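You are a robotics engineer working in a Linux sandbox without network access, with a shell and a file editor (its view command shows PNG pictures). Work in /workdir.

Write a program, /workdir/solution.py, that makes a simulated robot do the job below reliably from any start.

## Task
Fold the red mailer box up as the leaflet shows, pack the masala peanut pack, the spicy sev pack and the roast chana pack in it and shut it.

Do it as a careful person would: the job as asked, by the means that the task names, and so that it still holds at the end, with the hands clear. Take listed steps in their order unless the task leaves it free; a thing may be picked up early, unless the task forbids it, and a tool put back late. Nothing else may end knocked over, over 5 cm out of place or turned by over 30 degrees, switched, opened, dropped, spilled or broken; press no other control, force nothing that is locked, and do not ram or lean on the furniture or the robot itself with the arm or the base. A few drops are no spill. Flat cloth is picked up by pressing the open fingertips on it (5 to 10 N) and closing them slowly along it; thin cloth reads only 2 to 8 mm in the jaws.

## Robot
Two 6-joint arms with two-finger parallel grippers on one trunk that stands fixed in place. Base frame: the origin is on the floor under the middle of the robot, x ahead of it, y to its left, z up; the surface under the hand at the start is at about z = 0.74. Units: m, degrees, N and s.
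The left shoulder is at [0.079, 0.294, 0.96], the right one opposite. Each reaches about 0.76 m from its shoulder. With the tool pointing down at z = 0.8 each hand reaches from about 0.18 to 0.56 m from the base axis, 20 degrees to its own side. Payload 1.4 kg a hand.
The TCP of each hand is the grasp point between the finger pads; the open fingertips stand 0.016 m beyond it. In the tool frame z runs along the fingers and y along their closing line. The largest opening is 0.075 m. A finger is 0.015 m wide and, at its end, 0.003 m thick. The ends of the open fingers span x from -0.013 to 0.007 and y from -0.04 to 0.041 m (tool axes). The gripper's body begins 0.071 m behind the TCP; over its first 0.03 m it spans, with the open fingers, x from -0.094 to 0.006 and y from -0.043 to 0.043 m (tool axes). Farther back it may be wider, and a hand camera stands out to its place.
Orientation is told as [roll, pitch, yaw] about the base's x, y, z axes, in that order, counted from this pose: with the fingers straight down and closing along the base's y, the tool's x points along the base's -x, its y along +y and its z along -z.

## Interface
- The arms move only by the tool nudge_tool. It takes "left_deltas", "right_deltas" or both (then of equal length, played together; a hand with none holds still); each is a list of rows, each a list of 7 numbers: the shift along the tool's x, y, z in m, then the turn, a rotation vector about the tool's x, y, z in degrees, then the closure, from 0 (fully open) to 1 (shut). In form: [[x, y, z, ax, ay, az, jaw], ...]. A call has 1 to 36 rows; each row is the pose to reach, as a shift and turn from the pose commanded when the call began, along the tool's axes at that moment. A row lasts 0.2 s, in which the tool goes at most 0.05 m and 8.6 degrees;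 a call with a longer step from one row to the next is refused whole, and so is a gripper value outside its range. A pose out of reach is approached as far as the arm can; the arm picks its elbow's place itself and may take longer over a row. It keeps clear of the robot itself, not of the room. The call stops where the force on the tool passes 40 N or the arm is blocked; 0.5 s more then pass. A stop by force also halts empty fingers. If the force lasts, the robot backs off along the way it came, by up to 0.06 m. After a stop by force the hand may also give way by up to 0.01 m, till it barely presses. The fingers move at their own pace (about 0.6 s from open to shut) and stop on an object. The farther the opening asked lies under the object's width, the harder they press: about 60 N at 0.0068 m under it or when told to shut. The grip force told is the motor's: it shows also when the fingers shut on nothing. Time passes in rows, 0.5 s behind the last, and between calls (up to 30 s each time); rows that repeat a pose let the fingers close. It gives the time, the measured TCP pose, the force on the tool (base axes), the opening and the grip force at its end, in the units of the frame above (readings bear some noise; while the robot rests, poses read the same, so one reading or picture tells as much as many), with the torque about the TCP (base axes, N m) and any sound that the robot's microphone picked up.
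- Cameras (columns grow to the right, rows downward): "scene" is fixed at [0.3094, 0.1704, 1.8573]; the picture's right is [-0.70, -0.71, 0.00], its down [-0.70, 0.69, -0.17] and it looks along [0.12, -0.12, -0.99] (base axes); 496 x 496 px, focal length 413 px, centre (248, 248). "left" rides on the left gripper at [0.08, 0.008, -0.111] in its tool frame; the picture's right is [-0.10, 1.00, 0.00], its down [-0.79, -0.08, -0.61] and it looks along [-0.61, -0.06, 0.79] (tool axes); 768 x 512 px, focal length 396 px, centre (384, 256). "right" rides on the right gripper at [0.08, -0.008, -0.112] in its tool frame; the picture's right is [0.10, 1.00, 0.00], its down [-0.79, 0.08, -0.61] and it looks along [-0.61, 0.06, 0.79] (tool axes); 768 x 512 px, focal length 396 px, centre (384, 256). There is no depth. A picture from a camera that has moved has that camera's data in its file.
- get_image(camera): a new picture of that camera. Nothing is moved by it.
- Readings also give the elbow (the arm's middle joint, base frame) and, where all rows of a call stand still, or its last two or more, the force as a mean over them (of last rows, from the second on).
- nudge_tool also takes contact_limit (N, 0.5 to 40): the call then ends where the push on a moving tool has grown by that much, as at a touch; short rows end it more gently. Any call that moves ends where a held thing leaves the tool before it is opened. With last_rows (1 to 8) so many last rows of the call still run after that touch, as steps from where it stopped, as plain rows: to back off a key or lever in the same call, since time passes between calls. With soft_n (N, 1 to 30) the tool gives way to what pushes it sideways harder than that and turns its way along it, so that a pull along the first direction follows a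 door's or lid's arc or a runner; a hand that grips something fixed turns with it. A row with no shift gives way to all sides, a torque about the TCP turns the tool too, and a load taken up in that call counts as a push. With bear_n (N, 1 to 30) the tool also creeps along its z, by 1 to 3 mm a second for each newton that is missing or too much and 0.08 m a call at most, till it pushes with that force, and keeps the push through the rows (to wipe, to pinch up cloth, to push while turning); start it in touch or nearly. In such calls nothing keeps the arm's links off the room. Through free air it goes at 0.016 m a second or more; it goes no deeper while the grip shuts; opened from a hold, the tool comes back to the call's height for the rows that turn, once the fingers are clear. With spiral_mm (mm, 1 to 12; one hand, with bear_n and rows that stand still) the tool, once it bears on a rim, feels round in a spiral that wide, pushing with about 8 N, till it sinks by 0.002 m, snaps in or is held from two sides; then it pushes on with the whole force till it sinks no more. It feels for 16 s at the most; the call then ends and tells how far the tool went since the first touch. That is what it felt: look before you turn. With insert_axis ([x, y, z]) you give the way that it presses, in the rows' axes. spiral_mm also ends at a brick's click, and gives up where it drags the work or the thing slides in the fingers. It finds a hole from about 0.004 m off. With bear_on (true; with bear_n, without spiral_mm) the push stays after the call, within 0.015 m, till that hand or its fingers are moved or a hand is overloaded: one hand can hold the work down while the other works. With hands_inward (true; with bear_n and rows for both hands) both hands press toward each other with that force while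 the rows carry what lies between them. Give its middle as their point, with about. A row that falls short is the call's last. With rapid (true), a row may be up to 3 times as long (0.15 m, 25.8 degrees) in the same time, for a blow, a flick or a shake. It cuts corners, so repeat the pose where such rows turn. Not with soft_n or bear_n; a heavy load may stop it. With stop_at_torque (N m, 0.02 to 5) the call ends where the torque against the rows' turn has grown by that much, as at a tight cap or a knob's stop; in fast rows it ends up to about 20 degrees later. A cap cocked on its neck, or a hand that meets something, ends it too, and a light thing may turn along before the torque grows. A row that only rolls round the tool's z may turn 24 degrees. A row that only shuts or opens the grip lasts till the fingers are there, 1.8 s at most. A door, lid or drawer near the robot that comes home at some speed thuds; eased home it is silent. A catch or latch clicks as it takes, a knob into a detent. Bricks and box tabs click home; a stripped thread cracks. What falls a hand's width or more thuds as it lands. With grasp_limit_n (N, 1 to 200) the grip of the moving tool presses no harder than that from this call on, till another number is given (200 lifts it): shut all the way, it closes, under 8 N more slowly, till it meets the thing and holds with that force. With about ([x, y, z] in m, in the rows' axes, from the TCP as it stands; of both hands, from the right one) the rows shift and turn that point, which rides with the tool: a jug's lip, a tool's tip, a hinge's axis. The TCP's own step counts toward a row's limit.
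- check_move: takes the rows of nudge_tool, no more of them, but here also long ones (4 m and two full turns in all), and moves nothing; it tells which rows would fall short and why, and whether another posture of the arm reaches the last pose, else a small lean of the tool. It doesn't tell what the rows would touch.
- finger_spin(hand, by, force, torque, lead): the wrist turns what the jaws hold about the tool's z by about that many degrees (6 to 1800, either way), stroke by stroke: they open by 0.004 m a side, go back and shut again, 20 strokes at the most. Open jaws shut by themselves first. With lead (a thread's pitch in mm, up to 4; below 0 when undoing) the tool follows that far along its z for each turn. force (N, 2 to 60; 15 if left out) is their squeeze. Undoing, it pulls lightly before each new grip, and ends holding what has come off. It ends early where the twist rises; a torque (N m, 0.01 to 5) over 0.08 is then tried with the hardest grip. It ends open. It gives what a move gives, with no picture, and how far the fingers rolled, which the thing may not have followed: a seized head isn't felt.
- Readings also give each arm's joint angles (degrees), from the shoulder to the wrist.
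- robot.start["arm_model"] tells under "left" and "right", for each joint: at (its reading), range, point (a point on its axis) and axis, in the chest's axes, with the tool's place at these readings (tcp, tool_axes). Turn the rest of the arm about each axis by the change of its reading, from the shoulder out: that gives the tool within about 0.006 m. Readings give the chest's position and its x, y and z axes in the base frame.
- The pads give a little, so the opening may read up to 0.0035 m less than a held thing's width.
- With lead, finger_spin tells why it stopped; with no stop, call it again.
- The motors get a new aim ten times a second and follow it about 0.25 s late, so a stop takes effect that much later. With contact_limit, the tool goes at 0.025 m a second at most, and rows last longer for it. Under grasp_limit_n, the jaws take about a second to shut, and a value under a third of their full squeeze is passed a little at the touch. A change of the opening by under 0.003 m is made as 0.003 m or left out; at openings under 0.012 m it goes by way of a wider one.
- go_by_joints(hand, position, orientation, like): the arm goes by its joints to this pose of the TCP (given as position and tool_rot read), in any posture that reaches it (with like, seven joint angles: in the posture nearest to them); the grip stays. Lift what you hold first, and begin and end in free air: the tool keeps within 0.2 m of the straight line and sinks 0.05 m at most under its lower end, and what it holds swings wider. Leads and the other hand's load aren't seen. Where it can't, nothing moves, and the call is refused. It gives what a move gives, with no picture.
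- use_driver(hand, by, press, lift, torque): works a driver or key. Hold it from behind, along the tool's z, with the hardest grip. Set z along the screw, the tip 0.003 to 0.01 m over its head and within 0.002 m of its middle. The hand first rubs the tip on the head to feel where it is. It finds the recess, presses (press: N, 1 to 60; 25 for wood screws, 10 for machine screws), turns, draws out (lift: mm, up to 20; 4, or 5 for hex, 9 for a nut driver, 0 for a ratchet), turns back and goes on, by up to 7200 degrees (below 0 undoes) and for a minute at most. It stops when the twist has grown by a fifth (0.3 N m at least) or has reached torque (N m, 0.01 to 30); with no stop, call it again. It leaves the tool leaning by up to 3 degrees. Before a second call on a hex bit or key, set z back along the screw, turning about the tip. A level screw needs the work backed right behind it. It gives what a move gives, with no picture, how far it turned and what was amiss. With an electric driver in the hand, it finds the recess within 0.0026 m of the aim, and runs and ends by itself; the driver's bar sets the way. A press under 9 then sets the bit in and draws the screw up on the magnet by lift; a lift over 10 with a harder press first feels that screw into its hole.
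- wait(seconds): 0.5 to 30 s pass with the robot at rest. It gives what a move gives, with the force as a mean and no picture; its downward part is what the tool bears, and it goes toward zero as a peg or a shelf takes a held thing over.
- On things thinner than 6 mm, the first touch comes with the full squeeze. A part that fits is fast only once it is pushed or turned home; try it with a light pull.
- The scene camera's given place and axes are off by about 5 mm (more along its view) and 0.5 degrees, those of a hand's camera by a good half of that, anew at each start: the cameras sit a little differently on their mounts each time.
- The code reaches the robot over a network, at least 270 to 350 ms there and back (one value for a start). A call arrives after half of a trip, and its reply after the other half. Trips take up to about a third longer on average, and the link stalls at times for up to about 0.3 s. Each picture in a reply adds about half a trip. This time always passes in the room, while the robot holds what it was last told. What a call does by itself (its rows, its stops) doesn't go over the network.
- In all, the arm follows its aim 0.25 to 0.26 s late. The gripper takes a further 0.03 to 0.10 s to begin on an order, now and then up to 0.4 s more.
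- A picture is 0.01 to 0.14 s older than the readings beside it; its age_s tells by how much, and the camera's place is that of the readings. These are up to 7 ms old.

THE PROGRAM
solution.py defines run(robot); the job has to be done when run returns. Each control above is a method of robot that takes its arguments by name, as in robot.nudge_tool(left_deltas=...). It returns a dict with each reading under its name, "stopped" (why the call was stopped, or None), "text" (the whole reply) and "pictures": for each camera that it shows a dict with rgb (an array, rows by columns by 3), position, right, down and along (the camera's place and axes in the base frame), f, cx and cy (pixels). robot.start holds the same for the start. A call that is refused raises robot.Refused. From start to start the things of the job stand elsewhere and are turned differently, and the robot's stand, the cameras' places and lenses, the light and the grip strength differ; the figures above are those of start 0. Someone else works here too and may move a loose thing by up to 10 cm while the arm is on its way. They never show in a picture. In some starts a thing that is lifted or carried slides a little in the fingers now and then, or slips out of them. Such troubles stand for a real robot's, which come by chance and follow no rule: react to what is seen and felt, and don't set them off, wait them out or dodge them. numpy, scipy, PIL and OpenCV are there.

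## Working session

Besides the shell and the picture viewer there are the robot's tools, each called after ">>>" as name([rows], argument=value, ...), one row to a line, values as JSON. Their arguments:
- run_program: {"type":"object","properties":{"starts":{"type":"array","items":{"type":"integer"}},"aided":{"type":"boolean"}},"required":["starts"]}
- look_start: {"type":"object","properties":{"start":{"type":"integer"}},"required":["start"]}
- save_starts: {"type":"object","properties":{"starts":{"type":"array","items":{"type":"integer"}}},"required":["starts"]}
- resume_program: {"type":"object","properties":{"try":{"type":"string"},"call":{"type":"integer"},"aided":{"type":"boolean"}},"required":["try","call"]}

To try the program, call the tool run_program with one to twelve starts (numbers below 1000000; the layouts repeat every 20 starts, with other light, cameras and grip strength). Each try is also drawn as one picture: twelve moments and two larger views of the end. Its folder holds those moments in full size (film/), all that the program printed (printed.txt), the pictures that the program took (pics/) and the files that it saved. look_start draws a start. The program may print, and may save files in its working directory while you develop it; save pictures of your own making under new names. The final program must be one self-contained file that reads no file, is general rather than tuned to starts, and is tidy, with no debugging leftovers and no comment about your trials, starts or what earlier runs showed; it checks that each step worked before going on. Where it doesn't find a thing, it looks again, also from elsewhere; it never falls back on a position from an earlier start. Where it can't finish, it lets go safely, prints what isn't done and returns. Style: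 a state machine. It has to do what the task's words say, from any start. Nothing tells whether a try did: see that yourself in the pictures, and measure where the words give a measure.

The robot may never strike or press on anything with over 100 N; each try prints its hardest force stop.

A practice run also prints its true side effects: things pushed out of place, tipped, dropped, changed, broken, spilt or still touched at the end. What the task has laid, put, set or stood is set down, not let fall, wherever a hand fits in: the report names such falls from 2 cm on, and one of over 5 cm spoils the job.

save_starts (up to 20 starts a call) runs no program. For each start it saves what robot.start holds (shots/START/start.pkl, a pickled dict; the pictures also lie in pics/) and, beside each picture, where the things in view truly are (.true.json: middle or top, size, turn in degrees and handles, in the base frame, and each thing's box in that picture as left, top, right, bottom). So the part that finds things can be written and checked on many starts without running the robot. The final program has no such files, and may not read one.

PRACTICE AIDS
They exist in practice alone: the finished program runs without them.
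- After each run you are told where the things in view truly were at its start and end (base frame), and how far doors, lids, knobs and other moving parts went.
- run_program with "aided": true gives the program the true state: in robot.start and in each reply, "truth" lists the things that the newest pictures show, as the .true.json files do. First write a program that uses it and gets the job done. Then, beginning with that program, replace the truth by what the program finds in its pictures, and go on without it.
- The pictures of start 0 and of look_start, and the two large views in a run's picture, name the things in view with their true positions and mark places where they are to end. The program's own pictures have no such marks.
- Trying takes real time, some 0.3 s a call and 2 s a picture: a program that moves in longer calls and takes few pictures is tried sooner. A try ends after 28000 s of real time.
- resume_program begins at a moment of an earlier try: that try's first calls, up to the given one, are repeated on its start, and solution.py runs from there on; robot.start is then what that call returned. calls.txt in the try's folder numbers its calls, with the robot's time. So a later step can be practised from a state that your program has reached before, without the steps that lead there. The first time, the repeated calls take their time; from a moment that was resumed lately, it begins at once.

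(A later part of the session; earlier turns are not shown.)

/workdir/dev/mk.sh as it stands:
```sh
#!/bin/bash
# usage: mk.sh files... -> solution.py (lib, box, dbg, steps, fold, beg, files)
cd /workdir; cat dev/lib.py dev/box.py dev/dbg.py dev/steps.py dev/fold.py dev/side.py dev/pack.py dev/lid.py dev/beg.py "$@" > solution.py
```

```bash
cd /workdir; cat src/a_arms.py src/b_box.py
```

```text
"""Fold the red mailer box up, pack the three snack packs in it and shut it.

Lengths are in mm, angles in degrees and forces in N; only the calls to the robot use metres.
The box frame has its origin under the middle of the base, X towards the lid and Y to the left.
"""
import re
from collections import Counter, namedtuple
from dataclasses import dataclass, replace

import cv2
import numpy as np
from scipy.ndimage import map_coordinates
from scipy.optimize import least_squares
from scipy.spatial.distance import cdist
from scipy.spatial.transform import Rotation


class Trouble(Exception):
    """A step did not go as planned."""


# ------------------------------------------------------------------------------------ geometry

def vec(*values):
    return np.array(values, float)


def unit(v):
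    return v / np.linalg.norm(v)


def sind(angle):
    return np.sin(np.radians(angle))


def cosd(angle):
    return np.cos(np.radians(angle))


def heading(v):
    return np.degrees(np.arctan2(v[1], v[0]))


def turn(v):
    """The rotation matrix of a rotation vector."""
    angle = np.linalg.norm(v)
    if angle < 1e-9:
        return np.eye(3)
    K = np.array([[0, -v[2], v[1]], [v[2], 0, -v[0]], [-v[1], v[0], 0]]) / angle
    return np.eye(3) + sind(angle) * K + (1 - cosd(angle)) * K @ K


def rot(axis, angle):
    return turn(unit(axis) * angle)


def turn_of(R):
    return Rotation.from_matrix(R).as_rotvec(degrees=True)


EX, EY, EZ = np.eye(3)
TABLE = 740.0


# ---------------------------------------------------------------------------------------- arms

HANDS = ('left', 'right')
SIDE = {'left': 1, 'right': -1}
OPEN = 75.0
MOST_ROWS = 36
TIP = vec(0, 0, 16)
DOWN = np.diag([-1.0, 1, -1])
JOINT_LOW = vec(-148, -88, 2, -88, 2, -118)
JOINT_HIGH = vec(173, 118, 175, 88, 178, 118)
JOINT_STIFFNESS = vec(80, 80, 80, 10, 10, 10) * 1000  # N mm per radian


def tool(azimuth, slope, roll=0):
    """Fingers towards the azimuth, sloping down; without roll they close level, camera behind."""
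    return rot(EZ, azimuth) @ rot(EY, slope - 90) @ DOWN @ rot(EZ, roll)


def foot(hand):
    """Where the arm's first axis passes the shoulder."""
    return vec(60, 300 * SIDE[hand], 960)


def forward(hand, q):
    """The TCP, the tool's axes, and a point and the axis of each joint."""
    s = SIDE[hand]
    out = vec(cosd(q[0]), -s * sind(q[0]), 0)
    across = vec(-out[1], out[0], 0)

    def link(angle):
        return sind(angle) * out + cosd(angle) * EZ

    shoulder = foot(hand) + 20 * out
    elbow = shoulder + 264 * link(q[1])
    bend = elbow + 245 * link(q[1] + q[2]) + 60 * link(q[1] + q[2] - 90)
    pitch = q[1] + q[2] + q[3]
    wrist, up = bend + 74 * link(pitch), link(pitch - 90)
    z = rot(s * up, q[4] - 90) @ link(pitch)
    x = rot(-s * z, q[5]) @ -up
    points = np.array([foot(hand), shoulder, elbow, bend, wrist, wrist])
    axes = np.array([-s * EZ, across, across, across, s * up, -s * z])
    return wrist + 166 * z + 44 * x, np.c_[x, np.cross(z, x), z], points, axes


def inverse(hand, tcp, R):
    """The joint angles for a pose of the tool; one that is too far gives a stretched arm."""
    s, z = SIDE[hand], R[:, 2]
    wrist = tcp + R @ vec(-44, 0, -166) - foot(hand)
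    out = unit(wrist * (1, 1, 0))
    pitch = np.arctan2(-z[2], z @ out)
    r, h = wrist @ out - 20 - 74 * np.cos(pitch), wrist[2] + 74 * np.sin(pitch)
    upper, fore, span = 264, np.hypot(245, 60), np.hypot(r, h)
    first = np.arctan2(h, r) + np.arccos(np.clip(
        (upper ** 2 + span ** 2 - fore ** 2) / (2 * upper * span), -1, 1))
    second = np.arctan2(h - upper * np.sin(first), r - upper * np.cos(first)) - np.arctan2(60, 245)
    unrolled = -(np.sin(pitch) * out + np.cos(pitch) * EZ)
    return np.degrees([
        -s * np.arctan2(out[1], out[0]), np.pi / 2 - first, first - second, pitch + second,
        np.pi / 2 + s * np.arcsin(np.clip(z @ np.cross(EZ, out), -1, 1)),
        -s * np.arctan2(np.cross(unrolled, R[:, 0]) @ z, unrolled @ R[:, 0])])


def read_pose(reading, hand):
    R = Rotation.from_euler('xyz', reading[hand + '_tool_rot'], degrees=True).as_matrix() @ DOWN
    return vec(*reading[hand + '_position']) * 1000, R


def read_joints(reading, hand):
    return np.delete(reading[hand + '_joint angles'], 2)


def true_pose(reading, hand, offset):
    """The pose of the tool, given how far each joint is from its reading."""
    q, (p, R) = read_joints(reading, hand), read_pose(reading, hand)
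    (p0, R0), (p1, R1) = forward(hand, q)[:2], forward(hand, q + offset)[:2]
    return p + p1 - p0, R1 @ R0.T @ R


@dataclass
class Aim:
    """Where the point `at` of the tool is to be, how the tool is turned, and what it pushes with.

    gap is the opening of the jaws (None keeps it) and pace the longest row on the way there.
    """
    point: np.ndarray
    R: np.ndarray
    at: np.ndarray = (0, 0, 16)
    push: np.ndarray = (0, 0, 0)
    gap: float = None
    pace: float = None

    def __post_init__(self):
        self.point, self.at, self.push = vec(*self.point), vec(*self.at), vec(*self.push)

    @property
    def tcp(self):
        return self.point - self.R @ self.at

    def but(self, **changes):
        return replace(self, **{'gap': None, 'pace': None, **changes})

    def shifted(self, by, **changes):
        return self.but(point=self.point + by, **changes)

    def turned(self, pivot, R, **changes):
        return self.but(point=pivot + R @ (self.point - pivot), R=R @ self.R, **changes)


def leeway(hand, aim):
    """How many degrees the aim leaves to a joint's limit or to a nearly stretched elbow."""
    q = inverse(hand, aim.tcp, aim.R)
    return min((q - JOINT_LOW).min(), (JOINT_HIGH - q).min(), q[2] - 25)


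def drawn_in(hand, aim):
    """The aim, moved towards the shoulder if the arm would have to stretch for it."""
    inward = unit((foot(hand) - aim.point) * (1, 1, 0))
    aims = [aim.shifted(way * inward) for way in range(0, 200, 10)]
    return next((aim for aim in aims if inverse(hand, aim.tcp, aim.R)[2] > 42), aim)


def between(first, last, count):
    """Rows in even steps from one place, turn and opening to another."""
    (p0, R0, gap0), (p, R, gap) = first, last
    return [(p0 + (p - p0) * k, R0 @ turn(turn_of(R0.T @ R) * k), gap0 + (gap - gap0) * k)
            for k in np.arange(1, count + 1) / count]


class Arms:
    """Moves the two soft arms by aims in true room coordinates."""

    def __init__(self, robot):
        self.robot, self.reading = robot, robot.start
        self.offset = {hand: np.zeros(6) for hand in HANDS}
        self.sent = {hand: read_pose(self.reading, hand) for hand in HANDS}
        self.gap = {hand: min(OPEN, self.width(hand)) for hand in HANDS}
        self.aim = {hand: Aim(*self.sent[hand], at=(0, 0, 0)) for hand in HANDS}
        self.unsure, self.clicks = set(HANDS), 0

    def width(self, hand):
        return self.reading[hand + '_grip_width'] * 1000

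    def here(self, hand, **changes):
        """The hand's last aim, moved to where the hand has got to and without a push."""
        p, R = true_pose(self.reading, hand, self.offset[hand])
        return self.aim[hand].but(**{'point': p + R @ self.aim[hand].at, 'push': (0, 0, 0), **changes})

    def where(self, hand):
        return self.here(hand).point

    def joints(self, hand, aim):
        """Joint angles for an aim; at a joint's limit the tool leans so as to keep to the point."""
        low, high = JOINT_LOW + self.offset[hand], JOINT_HIGH + self.offset[hand]
        low[2] = 20
        q = inverse(hand, aim.tcp, aim.R)
        if np.all((low < q) & (q < high)):
            return q

        def miss(q):
            p, R = forward(hand, q)[:2]
            return np.r_[p + R @ aim.at - aim.point, 0.5 * turn_of(R @ aim.R.T)]

        best = least_squares(miss, np.clip(q, low + 1, high - 1), bounds=(low, high), xtol=1e-4)
        if np.linalg.norm(best.fun[3:]) > 0.5 * 20:
            raise Trouble(f'the {hand} hand cannot reach {aim.point.round()}')
        return best.x

    def command(self, hand, aim):
        """The pose to ask for, so that the joints give way to the aim under its push."""
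        q = self.joints(hand, aim)
        _, _, points, axes = forward(hand, q)
        give = np.degrees(np.cross(axes, aim.point - points) @ aim.push / JOINT_STIFFNESS)
        return forward(hand, np.clip(q + give - self.offset[hand], JOINT_LOW, JOINT_HIGH))[:2]

    def rows(self, hand, aims, pace, bend):
        """The poses and openings, row by row, that lead through the aims."""
        rows = [(*self.sent[hand], self.gap[hand])]
        for aim in aims:
            (p0, R0, gap), (p, R) = rows[-1], self.command(hand, aim)
            count = max(1, np.linalg.norm(p - p0) / (aim.pace or pace), np.linalg.norm(turn_of(R0.T @ R)) / bend)
            rows += between(rows[-1], (p, R, gap if aim.gap is None else aim.gap), int(np.ceil(count)))
        return rows[1:]

    def play(self, paths, pace=40, bend=8, rest=0, **options):
        """Take the hands through their aims side by side."""
        rows = {hand: self.rows(hand, aims, pace, bend) for hand, aims in paths.items()}
        self.aim.update({hand: aims[-1] for hand, aims in paths.items()})
        count = max(map(len, rows.values())) + rest
        self.send({hand: path + path[-1:] * (count - len(path)) for hand, path in rows.items()}, **options)

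    def nudge(self, rows, **options):
        """Make one call of the rows, and return why it was stopped, if it was."""
        deltas = {}
        for hand, path in rows.items():
            p0, R0 = self.sent[hand]
            deltas[hand + '_deltas'] = [
                np.r_[R0.T @ (p - p0) / 1000, turn_of(R0.T @ R), np.clip(1 - gap / OPEN, 0, 1)].tolist()
                for p, R, gap in path]
        try:
            self.reading = self.robot.nudge_tool(**deltas, **options)
        except self.robot.Refused as refusal:
            raise Trouble(f'a move was refused: {refusal}')
        self.clicks += str(self.reading.get('heard')).count('click')
        misses = re.findall(r'short by ([\d.]+) m and ([\d.]+) degrees', self.reading['text'])
        if misses:
            self.unsure |= set(rows)
        too_far = any(float(way) > 0.02 or float(angle) > 8 for way, angle in misses)
        return self.reading['stopped'] or 'a pose is out of reach' * too_far

    def send(self, rows, holding=False, **options):
        """Send rows; a stop is trouble, unless card merely slid from between the fingers."""
        while count := min(MOST_ROWS, *map(len, rows.values())):
            stop = self.nudge({hand: path[:count] for hand, path in rows.items()}, **options)
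            slid = 'left the tool' in stop and not holding and re.search(r'row (\d+)', stop)
            if slid:
                count, holding = max(1, int(slid[1])), True
            for hand, path in rows.items():
                *self.sent[hand], self.gap[hand] = path[count - 1]
                rows[hand] = path[count:]
            if stop:
                meant, self.sent = self.sent, {hand: read_pose(self.reading, hand) for hand in HANDS}
                self.unsure |= set(HANDS)
                if not slid:
                    raise Trouble(stop)
                for hand in sorted(HANDS, key=rows.__contains__):
                    self.resume(hand, meant[hand])

    def resume(self, hand, pose):
        """A stop takes the push off both hands; give one its command back."""
        count = 3 + int(np.linalg.norm(pose[0] - self.sent[hand][0]) / 12)
        self.send({hand: between((*self.sent[hand], self.gap[hand]), (*pose, self.gap[hand]), count)}, holding=True)

    def move(self, hand, *aims, **how):
        self.play({hand: aims}, **how)

    def jaws(self, hand, gap, force=200):
        """Open or shut the fingers where they are, and wait for them."""
        self.send({hand: [(*self.sent[hand], gap)]}, grasp_limit_n=force)

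    def settle(self, hand):
        """Command the pose that the hand has, so that later shifts count from a known pose."""
        p, R = read_pose(self.reading, hand)
        angles = Rotation.from_matrix(R @ DOWN).as_euler('xyz', degrees=True)
        try:
            self.reading = self.robot.go_by_joints(
                hand=hand, position=(p / 1000).tolist(), orientation=angles.tolist(),
                like=list(self.reading[hand + '_joint angles']))
        except self.robot.Refused:
            return
        self.sent[hand] = p, R
        self.unsure.discard(hand)

    def swing(self, **goals):
        """Move through free air, along straight lines in the joints."""
        paths = {}
        for hand, aims in goals.items():
            if hand in self.unsure:
                self.settle(hand)
            q0, paths[hand] = inverse(hand, *self.sent[hand]) + self.offset[hand], []
            for aim in aims:
                q, (p0, R0) = self.joints(hand, aim), forward(hand, q0)[:2]
                n = int(np.ceil(max(1, np.linalg.norm(aim.tcp - p0) / 38, np.abs(q - q0).max() / 10,
                                    np.linalg.norm(turn_of(R0.T @ aim.R)) / 7.4)))
                paths[hand] += [Aim(*forward(hand, q0 + (q - q0) * k / n)[:2], (0, 0, 0), gap=aim.gap)
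                                for k in range(1, n)] + [aim]
                q0 = q
        self.play(paths, pace=49, bend=8.5)


# ----------------------------------------------------------------------------------------- box

CARD = 2.7
HALF_X, HALF_Y = 56.4, 93.2


def cut_blank():
    """For each panel its parent, its crease (axis and place) and its outline in the flat blank."""
    def mirrored(half):
        return half + [(x, -y) for x, y in half[::-1]]

    notch = [(-121.6 + 10 * sind(a), 10 * cosd(a)) for a in (0, 25, 50, 75)]
    corner = [(264 + 25 * sind(a), 52 + 25 * cosd(a)) for a in (0, 22, 45, 68, 90)]
    panels = {
        'base': (None, None, mirrored([(-HALF_X, HALF_Y), (HALF_X, HALF_Y)])),
        'front': ('base', (0, -HALF_X), mirrored([(-HALF_X, 89.8), (-121.6, 89.8)] + notch)),
        'back': ('base', (0, HALF_X), mirrored([(HALF_X, 89.8), (121.7, 89.8)])),
        'lid': ('back', (0, 121.7), mirrored([(121.7, 81.6), (230.7, 81.6)])),
        'tuck': ('lid', (0, 230.7), mirrored([(230.7, 77)] + corner))}
    ear = [(60, 89.8), (60, 139), (63, 142), (104, 142), (117.3, 118), (119.5, 89.8)]
    wing = [(123, 81.6), (128, 100), (138, 113), (151, 124.5), (171, 137), (204, 137), (223.5, 81.6)]
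    for side, s in SIDE.items():
        for name, parent, crease, outline in (
                ('front ear', 'front', 89.8, [(-x, y) for x, y in ear]),
                ('back ear', 'back', 89.8, ear),
                ('wing', 'lid', 81.6, wing),
                ('outer', 'base', HALF_Y, [(-58.2, HALF_Y), (-58.2, 158.3), (58.2, 158.3), (58.2, HALF_Y)]),
                ('top', f'{side} outer', 158.3, [(-54, 158.3), (-54, 165.3), (54, 165.3), (54, 158.3)]),
                ('inner', f'{side} top', 165.3, [(-54, 165.3), (-51, 228.3), (51, 228.3), (54, 165.3)])):
            panels[f'{side} {name}'] = parent, (1, s * crease), [(x, s * y) for x, y in outline]
    return panels


def crease_of(name):
    """A point of the panel's crease in the flat blank, and the way from it into the panel."""
    axis, place = PANELS[name][1]
    out = np.eye(3)[axis] * np.sign(place)
    return out * abs(place) + EZ * CARD / 2, out


PANELS = cut_blank()
NAMES = list(PANELS)
CREASES = {name: (crease_of(name)[0], np.cross(crease_of(name)[1], EZ)) for name in NAMES[1:]}


def fold(angles):
    """For each panel the turn and shift that take its flat coordinates to the box frame."""
    frames = {'base': (np.eye(3), np.zeros(3))}
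    for name, (point, axis) in CREASES.items():
        R, t = frames[PANELS[name][0]]
        bend = turn(axis * angles.get(name, 0))
        frames[name] = R @ bend, t + R @ (point - bend @ point)
    return frames


class Box:
    """Where the box stands and how far each crease is folded."""

    def __init__(self, x, y, yaw):
        self.angles = dict.fromkeys(CREASES, 0.0)
        self.place(x, y, yaw)

    def place(self, x, y, yaw):
        self.pose, self.origin, self.R = vec(x, y, yaw), vec(x, y, TABLE), rot(EZ, yaw)

    def world(self, point):
        return self.origin + self.R @ vec(*point)

    def local(self, point):
        return self.R.T @ (point - self.origin)

    def panel(self, name, angles=()):
        """The frame of a panel, with some creases taken to be folded otherwise."""
        return fold({**self.angles, **dict(angles)})[name]

    def aim(self, point, R, push=(0, 0, 0), **more):
        """An aim that is given in the box frame."""
        return Aim(self.world(point), self.R @ R, push=self.R @ vec(*push), **more)
```

```bash
cd /workdir; cat src/c_see.py; cat t/hook.py; cat t/mk.sh
```

```text
# -------------------------------------------------------------------------------------- seeing

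def chart_blank():
    """A map of the flat blank's panels, and points all round them: panel, place, way out, cut or not."""
    chart, rows = np.full((600, 600), -1, np.int32), []
    for k, outline in enumerate(OUTLINES):
        cv2.fillPoly(chart, [np.round((outline[:, :2] + 300) * 16).astype(np.int32)], k, shift=4)
    for k, outline in enumerate(OUTLINES):
        ahead = np.roll(outline, -1, 0)
        up = EZ * np.sign(np.cross(outline, ahead).sum(0)[2])
        for a, b in zip(outline, ahead):
            n, out = int(np.linalg.norm(b - a) / 6), np.cross(unit(b - a), up)
            for p in a + np.outer((np.arange(n) + 0.5) / max(n, 1), b - a):
                x, y, _ = np.round(p + 2 * out + 300).astype(int)
                rows.append((k, p, out, chart[y, x] < 0))
    return chart, *map(np.array, zip(*rows))


def carries(name, panel):
    """Whether the panel moves with the crease of that name."""
    return panel is not None and (panel == name or carries(name, PANELS[panel][0]))


def corners(x, y, z):
    return np.array(np.meshgrid(x, y, z), float).reshape(3, -1).T


OUTLINES = [np.c_[outline, np.zeros(len(outline))] for _, _, outline in PANELS.values()]
CHART, RIM_PANEL, RIM, RIM_OUT, RIM_CUT = chart_blank()
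CARRIED = np.array([[carries(name, panel) for name in CREASES] for panel in NAMES])
BALL = np.array([unit(v) for v in corners(*[(-1, 0, 1)] * 3) if v.any()])
FINGER = np.r_[corners((-6, 6), (0, 3), 16), corners(-80, (0, 8), -45), corners(6, (0, 24), -45),
               corners((-95, 6), (0, 24), -58)]
GRIPPER = (corners((-95, 8), (-46, 46), (-60, -88)), corners((-74, -14), (-30, 30), (-85, -195)),
           np.r_[corners((66, 102), (-24, 24), (-133, -100)), corners(-15, (-6, 6), -120)])
FINGER_ENDS = np.array([(5, -39.5, 16), (5, 39.5, 16)])

# What a look estimates, as parts of one vector: each camera's seat on its mount (shift and turn),
# each arm's joint offsets, their play at that moment, the pose of the box and its creases.
MOUNT = {'scene': slice(0, 6), 'left': slice(6, 12), 'right': slice(12, 18)}
OFFSET = {'left': slice(18, 24), 'right': slice(24, 30)}
LASTING = 30
POSE, ANGLES = slice(30, 36), slice(36, 36 + len(CREASES))
PLAY = vec(0.3, 0.25, 0.3, 0.5, 0.5, 0.5)
DRIFT = np.diag(np.r_[np.zeros(18), PLAY, PLAY] ** 2) / 16


class View:
    """A picture: where its camera is said to be, how red each pixel is, and which the robot hides."""

    def __init__(self, camera, picture, reading):
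        self.camera, self.reading = camera, reading
        self.rgb = cv2.GaussianBlur(picture['rgb'].astype(np.float32), (0, 0), 0.8)
        r, g, b = self.rgb.transpose(2, 0, 1)
        self.red = np.clip((r - g - np.abs(g - b)) / (r + 12), 0, 1)
        self.f, self.centre = picture['f'], vec(picture['cx'], picture['cy']) - 0.5
        self.seat = vec(*picture['position']) * 1000, np.c_[picture['right'], picture['down'], picture['along']]
        if camera in HANDS:
            p, R = read_pose(reading, camera)
            self.seat = R.T @ (self.seat[0] - p), R.T @ self.seat[1]
        self.scale = 4 if camera in HANDS else 1

    def mounted(self, state):
        """The camera's place and axes on what carries it."""
        (at, axes), error = self.seat, state[MOUNT[self.camera]]
        return at + axes @ error[:3], axes @ turn(error[3:])

    def eye(self, state, play=0):
        """The camera's place and axes in the room."""
        at, axes = self.mounted(state)
        if self.camera not in HANDS:
            return at, axes
        p, R = true_pose(self.reading, self.camera, state[OFFSET[self.camera]] + play)
        return p + R @ at, R @ axes

    def pixels(self, points, eye):
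        seen = (points - eye[0]) @ eye[1]
        return self.centre + self.f * seen[..., :2] / np.maximum(seen[..., 2:], 5)

    def rays(self, pixels, eye):
        return np.c_[(pixels - self.centre) / self.f, np.ones(len(pixels))] @ eye[1].T

    def on_level(self, pixel, eye, z):
        ray = self.rays([pixel], eye)[0]
        return eye[0] + ray * (z - eye[0][2]) / ray[2]

    def mask_robot(self, state):
        """Mark the pixels that the arms may hide, and weigh the others as card or not card."""
        eye, self.hidden = self.eye(state), np.zeros(self.red.shape, np.uint8)
        for hand in HANDS:
            p, R = true_pose(self.reading, hand, state[OFFSET[hand]])
            finger = FINGER + (0, self.reading[hand + '_grip_width'] * 500, 0)
            parts = [p + part @ R.T for part in (finger, finger * (1, -1, 1), *GRIPPER)]
            joints, axes = forward(hand, read_joints(self.reading, hand))[2:]
            joints[5] += 70 * SIDE[hand] * axes[4]  # the wrist's motor
            parts += [np.r_[a + 45 * BALL, b + 45 * BALL] for a, b in zip(joints[1:], joints[2:])]
            for part in parts[:3] if hand == self.camera else parts:
                part = (part[:, None] + BALL * (2.5 if hand == self.camera else 10)).reshape(-1, 3)
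                part = part[(part - eye[0]) @ eye[1][:, 2] > 12]
                if len(part) > 2:
                    cv2.fillConvexPoly(self.hidden, cv2.convexHull(self.pixels(part, eye).astype(np.int32)), 1)
        self.weight = cv2.resize(np.clip((self.red - 0.33) * 8, -1, 1) * (1 - self.hidden), None,
                                 fx=1 / self.scale, fy=1 / self.scale, interpolation=cv2.INTER_AREA)

    def shadow(self, outlines, eye):
        """The small picture's pixels that these flat shapes cover."""
        image = np.zeros(self.weight.shape, np.uint8)
        pixels = ((self.pixels(np.concatenate(outlines), eye) + 0.5) / self.scale - 0.5) * 8
        for polygon in np.split(np.clip(pixels, -3e4, 3e4).astype(np.int32), np.cumsum([*map(len, outlines)])[:-1]):
            cv2.fillPoly(image, [polygon], 1, shift=3)
        return image

    def cover(self, outlines, eye):
        """How well the shapes cover what is red and nothing else."""
        return float(np.vdot(self.shadow(outlines, eye), self.weight))

    def red_ends(self, pixels, ways, reach):
        """How far out from each pixel the red ends, and whether it does so clearly."""
        steps = np.arange(-reach - 3, reach + 4.0)
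        x, y = (pixels[:, None] + steps[:, None] * ways[:, None]).transpose(2, 0, 1)
        red = np.minimum(map_coordinates(self.red, (y, x), order=1, mode='nearest'), 0.55)
        hidden = map_coordinates(self.hidden, (y, x), order=0, cval=1)
        drop = (red[:, :-4] + red[:, 1:-3] - red[:, 3:-1] - red[:, 4:]) / 2
        drop *= (hidden[:, :-4] + hidden[:, 4:] == 0) & (red[:, :-4] > 0.3)
        best = 1 + np.argmax((drop * (1 - 0.4 * (steps[2:-2] / reach) ** 2))[:, 1:-1], 1)
        before, peak, after = (drop[np.arange(len(best)), best + k] for k in (-1, 0, 1))
        fine = np.clip((before - after) / np.minimum(2 * (before - 2 * peak + after), -1e-3), -1, 1)
        return steps[best + 2] + fine, peak > 0.17

    def fingertip(self, near):
        """The pixel at which a dark finger, coming from the picture's lower edge, ends."""
        left, top = near.astype(int) - (30, 28)
        patch = self.rgb[top:top + 80, left:left + 60].max(2)
        dark, bright = np.percentile(patch[65:], 20), np.median(patch[:30])
        labels = cv2.connectedComponents((patch < (dark + bright) / 2).astype(np.uint8))[1]
        rows, columns = np.nonzero(labels == 1 + np.argmax(np.bincount(labels[65:].ravel(), minlength=2)[1:]))
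        if bright < 1.3 * dark or len(rows) < 300 or rows.min() < 2:
            return None
        end = rows < rows.min() + 4
        return (left + columns[end].mean(), top + rows.min()) if 10 < end.sum() < 60 else None


class Shape:
    """The panels of the box in the room, as a state vector has them."""

    def __init__(self, state):
        x, y, yaw, lift, roll, tip = state[POSE]
        frames = fold(dict(zip(CREASES, state[ANGLES]))).values()
        self.origin, self.R = vec(x, y, TABLE + lift), rot(EZ, yaw) @ turn(vec(roll, tip, 0))
        self.heel = self.origin + rot(EZ, yaw) @ EX * HALF_X
        self.turns = self.R @ np.array([R for R, _ in frames])
        self.shifts = self.heel + (np.array([t for _, t in frames]) - EX * HALF_X) @ self.R.T

    def outlines(self):
        return [(flat + EZ * CARD / 2) @ R.T + t for flat, R, t in zip(OUTLINES, self.turns, self.shifts)]

    def faces(self, at):
        """The height, in the flat blank, of the face that each panel turns to this place."""
        return np.where(np.sum((at - self.shifts) * self.turns[:, :, 2], 1) > CARD / 2, CARD, 0)

    def first_hit(self, at, rays):
        """How far along each ray it first meets the card."""
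        start, ways = np.einsum('kj,kji->ki', at - self.shifts, self.turns)[:, None], rays @ self.turns
        far = (self.faces(at)[:, None] - start[..., 2]) / (ways[..., 2] + 1e-9)
        x, y, _ = np.clip(np.round(start + far[..., None] * ways + 300), 0, 599).astype(int).transpose(2, 0, 1)
        return np.where((CHART[y, x] == np.arange(len(NAMES))[:, None]) & (far > 0), far, np.inf).min(0)

    def edges(self, view, eye):
        """The rim points where red should end in this view: panel, place, pixel and way out."""
        def placed(flat):
            return np.einsum('nij,nj->ni', self.turns[RIM_PANEL], flat) + self.shifts[RIM_PANEL]

        face = np.outer(self.faces(eye[0])[RIM_PANEL], EZ)
        points = placed(RIM + face)
        pixels, depth = view.pixels(points, eye), (points - eye[0]) @ eye[1][:, 2]
        along, out, rim = (view.pixels(placed(RIM + to), eye) - pixels
                           for to in (face + np.cross(EZ, RIM_OUT), face + RIM_OUT, CARD * EZ - face))
        ways = along[:, ::-1] * (1, -1) / (np.linalg.norm(along, axis=1)[:, None] + 1e-9)
        ways *= np.sign(np.sum(out * ways, 1))[:, None]
        k = np.flatnonzero((depth > 30) & np.all((pixels > 4) & (pixels < 2 * view.centre - 4), 1))
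        k = k[view.hidden[pixels[k, 1].astype(int), pixels[k, 0].astype(int)] == 0]
        cuts = k[RIM_CUT[k]]  # a brown cut edge close in front of a point would be taken for it
        veiled = (cdist(pixels[k], pixels[cuts]) < 4) & (depth[k, None] > depth[cuts] + 20)
        k = k[~veiled.any(1) & (np.linalg.norm(along[k], axis=1) > 0.15)]
        spread = np.sum(out * ways, 1)[k] + 0.02
        by = np.maximum(2.5, 1.6 * spread)
        within, beyond = (self.first_hit(eye[0], view.rays(pixels[k] + s * by[:, None] * ways[k], eye))
                          for s in (-1, 1))
        cut_shows = RIM_CUT[k] & (np.sum(rim * ways, 1)[k] > 2) & (beyond > depth[k])
        k = k[(np.abs(within - depth[k]) < by / spread + 3) & (np.isinf(beyond) | cut_shows)]
        return RIM_PANEL[k], points[k], pixels[k], ways[k]

    def twists(self):
        """How the panels move with each number of the pose and with each crease."""
        turns = [twist(R @ point + t, R @ axis)
                 for (point, axis), R, t in zip(CREASES.values(), self.turns[1:], self.shifts[1:])]
        pose = [slide(EX), slide(EY), twist(self.origin, EZ), slide(EZ),
                twist(self.heel, self.R[:, 0]), twist(self.heel, self.R[:, 1])]
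        return np.array(pose).T, np.array(turns).T


def slide(way):
    return np.r_[way, 0, 0, 0]


def twist(point, axis):
    return np.radians(np.r_[np.cross(point, axis), axis])


def pulls(view, eye, points, ways):
    """How far each point's pixel goes along its way for a unit slide or twist of the point."""
    seen = (points - eye[0]) @ eye[1]
    slope = np.c_[ways, -np.sum(ways * seen[:, :2], 1) / seen[:, 2]] * view.f / seen[:, 2:] @ eye[1].T
    return np.c_[slope, np.cross(points, slope)], view.f / seen[:, 2]


def mount_twists(eye):
    return np.array([slide(axis) for axis in eye[1].T] + [twist(eye[0], axis) for axis in eye[1].T]).T


def climb(score, start, spread, tries, rng):
    """Improve a vector by random steps in one or two of its numbers at a time."""
    best, top = start, score(start)
    free = np.flatnonzero(spread)
    for _ in range(tries):
        trial, k = best.copy(), rng.choice(free, rng.integers(1, 3))
        trial[k] += rng.normal(size=len(k)) * spread[k] * rng.choice((0.15, 0.5, 1.5))
        value = score(trial)
        if value > top:
            best, top = trial, value
    return best


# The merit of a fit counts the red pixels that it covers and the edge points that it meets or misses.
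Fit = namedtuple('Fit', 'match merit stray state covariance')
CLEARLY = 150


class Eyes:
    """Fits the folded blank to pictures, and learns on the way how cameras and joints are off."""

    def __init__(self, robot, arms, box):
        self.robot, self.arms, self.box = robot, arms, box
        self.rng = np.random.default_rng(0)
        self.errors = np.zeros(LASTING)
        hand_mount, joints = (3, 3, 5, 0.3, 0.3, 0.3), (1, 1, 1.3, 2.5, 2.5, 2.5)
        self.covariance = np.diag(np.r_[5, 5, 9, 0.5, 0.5, 0.5, hand_mount, hand_mount, joints, joints] ** 2)
        self.doubt, self.expected, self.fixed, self.views = dict.fromkeys(CREASES, 0.3), {}, {}, {}

    def take(self, camera):
        view = View(camera, self.robot.get_image(camera=camera)['pictures'][camera], self.arms.reading)
        view.mask_robot(self.errors)
        return view

    def expect(self, angles, doubt=15):
        """Note where some creases should be after the coming moves, and by how much they may not be."""
        self.expected.update(angles)
        self.doubt.update(dict.fromkeys(angles, doubt))

    def know(self, angles, doubt):
        """Note where the fingers have felt some creases to be."""
        self.box.angles.update(angles)
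        self.expect(angles, doubt)

    def fix(self, angles):
        """Note creases that are locked for good."""
        self.fixed.update(angles)
        self.know(angles, 0.5)

    def priors(self, slip, tilt):
        """State and spread as expected; after a big fold also as if it had come off by half or not at all."""
        seen, hoped, doubt = (vec(*values.values()) for values in (
            self.box.angles, {**self.box.angles, **self.expected}, self.doubt))
        shapes, change = [(hoped, doubt)], np.abs(hoped - seen)
        if change.max() > 40:
            shapes += [(angles, np.maximum(doubt, 25 * (change > 10))) for angles in ((seen + hoped) / 2, seen)]
        for angles, doubt in shapes:
            back = angles[list(CREASES).index('back')]
            tip = back / 2 * (4 < back < 45)  # the lid's weight may tip the box onto its back wall
            yield (np.r_[self.errors, self.box.pose, 0, 0, tip, angles],
                   np.r_[slip, slip, slip / 2, tilt, tilt, max(tilt, 1.4 * tip), doubt])

    def free_fit(self, views, prior, spread):
        """Fit, and set panels free whose edges are not where they should be, as long as that helps."""
        best, loose = self.fit(views, prior, spread), [name not in self.fixed for name in CREASES]
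        while (freedom := (20 * best.stray[1:] + 10 * CARRIED[best.stray].any(0)) * loose).any():
< truncated lines 289-343 >
...hTemplate(weight, shadow, cv2.TM_CCORR))[3], margin)
            trial[POSE][:2] = view.on_level(middle + shift * view.scale, eye, TABLE)[:2]
            found.append((view.cover(Shape(trial).outlines(), eye), trial))
        return max(found, key=lambda result: result[0])[1]

    def guess(self, views, prior, spread):
        """A rough state, from the red areas alone."""
        unsure = np.r_[np.diag(self.covariance) ** 0.5, spread]
        unsure[:OFFSET['left'].start] = 0
        for hand in set(HANDS) - {view.camera for view in views}:
            unsure[OFFSET[hand]] = 0
        unsure[unsure < 1] = 0

        def score(state):
            outlines = Shape(state).outlines()
            strain = np.sum(np.log1p(((state - prior) / np.maximum(unsure, 1)) ** 2 / 2))
            return sum(view.cover(outlines, view.eye(state)) for view in views) - 16 * strain

        state = climb(score, prior, unsure, 400, self.rng)
        for k in ANGLES.start + np.flatnonzero(unsure[ANGLES] > 9):
            angles = np.clip(prior[k] + unsure[k] * np.linspace(-3, 3, 31), -60, 115)
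            state = max([state] + [np.r_[state[:k], angle, state[k + 1:]] for angle in angles], key=score)
        return climb(score, state, unsure, 300, self.rng)

    def fit(self, views, prior, spread):
        """Move the model's edges onto those in the pictures; the share that gets there is the match."""
        size, plays = len(prior), np.zeros(6 * len(views))
        state, prior = np.r_[self.guess(views, prior, spread), plays], np.r_[prior, plays]
        known = np.diag(np.r_[np.ones(LASTING), spread, np.tile(PLAY, len(views))] ** -2.0)
        known[:LASTING, :LASTING] = np.linalg.inv(self.covariance)
        damping = np.zeros(len(state))
        damping[ANGLES] = 0.02
        for reach in (20, 14, 10, 7, 5, 4, 4):
            shape = Shape(state)
            found = [self.measure(view, shape, state, slice(size + 6 * k, size + 6 * k + 6), reach)
                     for k, view in enumerate(views)]
            panel, slopes, misses, noise, clear = map(np.concatenate, zip(*found))
            step = np.zeros(len(state))
            for slack in (4, 4, 2, 1, 1, 1):
                left = (misses - slopes @ step) / noise
                weight = clear / (3 * noise * (1 + (left / slack) ** 2)) ** 2
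                information = known + slopes.T @ (weight[:, None] * slopes)
                step = np.linalg.solve(information + np.diag(damping),
                                       slopes.T @ (weight * misses) + known @ (prior - state))
            state = state + step
        outlines, plays, met = Shape(state).outlines(), state[size:].reshape(-1, 6), clear & (np.abs(left) < 2)
        cover = sum(view.cover(outlines, view.eye(state, play)) for view, play in zip(views, plays))
        stray = np.bincount(panel, 0.4 - met, len(NAMES)) > 2
        return Fit(met.sum() / max(len(met), 30), cover + np.where(met, 6, -3).sum(), stray, state,
                   np.linalg.inv(information))

    def measure(self, view, shape, state, play, reach):
        """For each expected edge in a view: its panel, slopes by the state, miss, noise, and if it is clear."""
        eye = view.eye(state, state[play])
        panel, points, pixels, ways = shape.edges(view, eye)
        pull, zoom = pulls(view, eye, points, ways)
        slopes = np.zeros((len(panel), len(state)))
        of_pose, of_creases = shape.twists()
        slopes[:, POSE], slopes[:, ANGLES] = pull @ of_pose, pull @ of_creases * CARRIED[panel]
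        slopes[:, MOUNT[view.camera]] = -pull @ mount_twists(eye)
        if view.camera in HANDS:
            joints = forward(view.camera, read_joints(view.reading, view.camera))[2:]
            slopes[:, play] = slopes[:, OFFSET[view.camera]] = -pull @ np.array([*map(twist, *joints)]).T
        else:
            reach = max(3, reach // 3)
        misses, clear = view.red_ends(pixels, ways, reach)
        return panel, slopes, misses, np.hypot(max(0.6, reach / 5), 0.5 * zoom), clear

    def find_fingers(self, views):
        """Learn how a hand's camera sits from where the open fingertips are in its pictures."""
        view = views[0]
        for end in FINGER_ENDS:
            seat = view.mounted(self.errors)
            expected = view.pixels(end, seat)
            found = [pixel for pixel in (v.fingertip(expected) for v in views) if pixel is not None]
            if found:
                slopes = np.zeros((2, LASTING))
                pull = pulls(view, seat, np.array([end, end]), np.eye(2))[0]
                slopes[:, MOUNT[view.camera]] = -pull @ mount_twists(seat)
                shared = self.covariance @ slopes.T
                gain = shared @ np.linalg.inv(slopes @ shared + 2 * np.eye(2))
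                self.errors = self.errors + gain @ (np.median(found, 0) - expected)
                self.covariance = self.covariance - gain @ shared.T


# The colour of each pack, as a measure that is higher on it than on tray, table, box and the others.
TINTS = {'masala peanut pack': lambda r, g, b: np.minimum(r - g, 1.5 * (g - b)),
         'spicy sev pack': lambda r, g, b: g - b - np.abs(r - g),
         'roast chana pack': lambda r, g, b: g - np.maximum(r, b)}
PACK = corners((-39, 39), (-21, 21), (0, 18))
PLAN = np.stack(np.meshgrid(np.arange(180, 700.0), np.arange(-520, 480.0), TABLE + 22, indexing='ij'), -1)[:, :, 0]
COMPASS = np.array([(cosd(a), sind(a)) for a in range(0, 360, 10)])


def pack_spot(name, view, eye):
    """The places of the plan that have a pack's colour, and which of them border on the robot."""
    pixels = view.pixels(PLAN, eye).astype(np.float32)
    rgb = cv2.remap(view.rgb, pixels, None, cv2.INTER_LINEAR)
    hidden = cv2.remap(view.hidden, pixels, None, cv2.INTER_NEAREST, borderValue=1)
    tint = np.maximum(TINTS[name](*rgb.transpose(2, 0, 1)) / (rgb.max(2) + 12), 0) * (1 - hidden)
    peak = np.unravel_index(cv2.GaussianBlur(tint, (0, 0), 10).argmax(), tint.shape)
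    away = np.linalg.norm(PLAN - PLAN[peak], axis=2)
    inside, around = np.percentile(tint[away < 20], 70), np.percentile(tint[(away > 55) & (away < 70)], 75)
    mask = cv2.morphologyEx((tint > (inside + around) / 2).astype(np.uint8), cv2.MORPH_OPEN, np.ones((3, 3)))
    labels = cv2.connectedComponents(cv2.dilate(mask, np.ones((5, 5))))[1] * mask
    spot = labels == 1 + np.argmax(np.bincount(labels[away < 20], minlength=2)[1:])
    spot &= inside > max(0.22, around + 0.1)
    return PLAN[spot], cv2.dilate(hidden, np.ones((7, 7)))[spot] > 0


def pack_pose(name, view, eye):
    """The middle of a lying pack's underside and its heading, or None if it is not in plain view."""
    places, bordering = pack_spot(name, view, eye)
    if len(places) < 1500:
        return None
    reaches = places[:, :2] @ COMPASS.T
    free = ~bordering[reaches.argmax(0)]

    def misses(x):
        """By how much the outline is off all round; x ends with the heading and the blur's margin."""
        rays = x[:3] + PACK @ rot(EZ, x[3]).T - eye[0]
        outline = eye[0] + rays * (places[0, 2] - eye[0][2]) / rays[:, 2:]
        return np.r_[((outline[:, :2] @ COMPASS.T).max(0) - x[4] - reaches.max(0)) * free,
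                     (x[2] - TABLE - 6) / 1.5, 2 * x[4] - 1]

    best = min((least_squares(misses, np.r_[places.mean(0)[:2], TABLE + 6, yaw, 0.5], loss='soft_l1')
                for yaw in (0, 45, 90, 135)), key=lambda result: result.cost)
    if free.sum() < 28 or np.percentile(np.abs(best.fun[:-2]), 80) > 2.5:
        return None
    return best.x[:3], best.x[3]


# ================================================================= development hooks (not in the final file)
import inspect as _inspect, pickle as _pickle, time as _time, traceback as _tb
np.set_printoptions(precision=1,suppress=True,linewidth=250)
_LOG=open('log.txt','w'); CTX={'n':0,'truth':{},'lags':[],'looks':[]}
_print=print
def log(*a): _print(*a,file=_LOG); _LOG.flush()
TN={'front wall':'front','back wall':'back','lid':'lid','tuck flap':'tuck'}
for _s in HANDS:
    for _a,_b in(('front ear','front ear'),('back ear','back ear'),('outer wall','outer'),('wall top','top'),('inner wall','inner'),('lid wing','wing')): TN[f'{_s} {_a}']=f'{_s} {_b}'
SHORT={n:(n.split()[0][0].upper()+''.join(w[0] for w in n.split()[1:]) if ' ' in n else n) for n in CREASES}
def _tag():
    f=_inspect.currentframe().f_back.f_back; out=[]
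    while f:
        if f.f_code.co_qualname.startswith('Job.') and '<' not in f.f_code.co_qualname: out.append(f'{f.f_code.co_name}:{f.f_lineno-JOB0}')
        f=f.f_back
    return '/'.join(out[:2])
class Counted:
    def __init__(s,robot): s._r=robot
    def __getattr__(s,k):
        v=getattr(s._r,k)
        if k in('start','Refused'): return v
        def call(**a):
            CTX['n']+=1; r=v(**a)
            if k=='get_image':
                CTX['truth'].update({t['name']:t for t in r.get('truth') or []})
            else:
                CTX['truth']={}
                ex={k:v for k,v in r.items() if not any(k==h+'_'+x for h in HANDS for x in ('position','tool_rot','wrist_force','wrist_torque','grip_width','grip_force','joint angles','elbow')) and k not in('text','time','truth','pictures','chest position','chest axes') and 'allow a turn' not in k and 'mean force' not in k and k!='stops so far' and v}
                if ex: log('  !',CTX['n'],_tag(),str(ex)[:260])
            return r
        return call
def true_box():
    T=CTX['truth']; ang={TN[n[15:]]:t['now'] for n,t in T.items() if 'now' in t}; b=T.get('red mailer box'); box=CTX['job'].box
    return ang,(vec(b['centre'][0]*1000,b['centre'][1]*1000,box.pose[2]+(b['yaw']+90-box.pose[2]+90)%180-90,b['tilt']) if b else None)
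def peek(cam='scene',tag=''):
    if not CFG.get('aided',1): return
    CTX['job'].eyes.robot.get_image(camera=cam); ang,b=true_box()
    log('  SEE',f"#{CTX['n']}",tag,b,' '.join(f'{SHORT[k]}{v:.0f}' for k,v in ang.items() if abs(v)>.6))
_play,_look,_take,_fit,_jaws=Arms.play,Eyes.look,Eyes.take,Eyes.fit,Arms.jaws
def play(self,paths,**o):
    tag=_tag(); before={h:read_joints(self.reading,h) for h in HANDS}; sent=dict(self.sent); rows={h:self.rows(h,a,o.get('pace',40),o.get('bend',8)) for h,a in paths.items()}
    try: return _play(self,paths,**o)
    finally:
        box=CTX['job'].box; free=_inspect.currentframe().f_back.f_code.co_name=='swing'
        for h in paths:
            w=self.where(h); e=box.R.T@(w-self.aim[h].point); q,qc=read_joints(self.reading,h),inverse(h,*self.sent[h])
            CTX['lags'].append(dict(hand=h,tag=tag,free=free,q=q,before=before[h],path=np.array([inverse(h,*sent[h])]+[inverse(h,p,R) for p,R,_ in rows[h]]),push=self.aim[h].push,F=self.reading[h+'_wrist_force'],qi=inverse(h,*read_pose(self.reading,h))))
            log(f"{'s' if free else 'm'} #{CTX['n']} {tag} {h[0]} at{box.local(w).round().astype(int)} e{e.round().astype(int)} w{self.width(h):.0f}")
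        for k,cam in CFG.get('peek',{}).items():
            if not free and tag.startswith(k): peek(cam if cam!='hand' else list(paths)[0],tag)
def jaws(self,hand,*a):
    r=_jaws(self,hand,*a); log(f"j #{CTX['n']} {_tag()} {hand[0]} {a} w{self.width(hand):.1f}"); return r
def take(self,camera):
    v=_take(self,camera); v.n=CTX['n']; return v
def fit(self,views,prior,spread):
    r=_fit(self,views,prior,spread); CTX['match']=CTX.get('match','')+f' {r[0]:.2f}'
    CTX['looks'].append(dict(views=[(v.n,v.camera,{k:x for k,x in v.reading.items() if k not in('pictures','arm_model','truth','text')}) for v in views],prior=prior,spread=spread,cov=self.covariance,state=r.state,match=r.match,truth=true_box(),tag=_tag())); return r
def look(self,*c,**k):
    CTX['match']=''; unsure=[n for n,d in self.doubt.items() if d>3.01]
    try: return _look(self,*c,**k)
    finally:
        ang,b=true_box(); A=self.box.angles
        s=' '.join(f'{SHORT[n]}{A[n]:.0f}'+(f'({ang[n]:.0f})' if n in ang and abs(ang[n]-A[n])>2 else '')+(f'~{self.doubt[n]:.0f}' if self.doubt[n]>3.5 else '') for n in CREASES if n in unsure or n in ang and abs(ang[n]-A[n])>5)
        log(f"L #{CTX['n']} {_tag()} {''.join(x[0] for x in c)}{CTX['match']} {self.box.pose.round().astype(int)}",'' if b is None else f'd{self.box.pose-b[:3]}'+(f' tilt{b[3]}' if b[3] else ''),s)
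Arms.play,Eyes.look,Eyes.take,Eyes.fit,Arms.jaws=play,look,take,fit,jaws
def _dump(job):
    plain=lambda o:{k:v for k,v in vars(o).items() if k not in('robot','arms','box','eyes','views')}
    a=plain(job.arms); a['aim']={h:vars(x) for h,x in a['aim'].items()}; a['reading']={k:v for k,v in a['reading'].items() if k not in('pictures','arm_model')}
    return dict(n=CTX['n'],arms=a,box=plain(job.box),eyes=plain(job.eyes),job=plain(job))
_init,_run,_bring=Job.__init__,run,Job.bring_box
INDEX={s.name:k for k,s in enumerate(s for s in STATES if 'again' not in s.name)}
def init(self,robot):
    _init(self,robot); CTX['job']=self
    if CFG.get('resume'):
        d=_pickle.load(open('/workdir/runs/%s/state%s.pkl'%CFG['resume'][:2],'rb')); CTX['n']=d['n']; K=CFG['resume'][-1]
        self.found,self.pressed,self.packed=K>0,{s for s,k in(('left',5),('right',7)) if K>k},set(list(TINTS)[:max(0,K-12)])
        for o,k in((self.arms,'arms'),(self.box,'box'),(self.eyes,'eyes'),(self,'job')): vars(o).update(d[k])
        self.arms.aim={h:Aim(**x) for h,x in self.arms.aim.items()}; exec(CFG.get('set',''))
def bring(job,pose):
    name=_inspect.currentframe().f_back.f_locals['state'].name; k=INDEX.get(name,-1); seen=CTX.setdefault('dumped',Counter())
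    log(f"== {k if k>=0 else 99} {name} #{CTX['n']} t{job.arms.reading['time']:.0f} real{_time.time()-T0:.0f}")
    _pickle.dump(_dump(job),open(f"state{k if k>=0 else 99}{'_%d'%seen[k] if seen[k] else ''}.pkl",'wb')); seen[k]+=1
    if k>CFG.get('last',99): raise StopIteration
    _bring(job,pose)
Job.__init__,Job.bring_box=init,bring
def print(*a): log('  PRINT',*a); _print(*a)
T0=_time.time()
if CFG.get('resume'): STATES=([s for s in STATES if INDEX.get(s.name)==CFG['resume'][-1]][0]._replace(is_done=lambda job:True),)+STATES
TRIES=CFG.get('tries',TRIES)
def run(robot):
    try: _run(Counted(robot)); log('END')
    except StopIteration: log('STOP')
    except Exception: log(_tb.format_exc()); raise
    finally:
        j=CTX['job']; log(f"t{j.arms.reading['time']:.0f} real{_time.time()-T0:.0f} calls{CTX['n']} off",j.arms.offset['left'],j.arms.offset['right'])
        _pickle.dump({k:CTX[k] for k in('lags','looks')},open('data.pkl','wb'))
#!/bin/bash
# mk.sh "dict(last=3, resume=('076_start0',4), peek={'flick':'hand'})" [extra.py] -> solution.py with hooks;  mk.sh final -> without
cd /workdir; cat src/*.py > solution.py
if [ "$1" != final ]; then
  printf "\n\nCFG=%s\nJOB0=%d\n" "${1:-{\}}" $(cat src/[abc]*.py | wc -l) >> solution.py
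  [ -n "$2" ] && cat "$2" >> solution.py
  cat t/hook.py >> solution.py
fi
python -c "compile(open('solution.py').read(),'s','exec')"
python t/smoke.py
```

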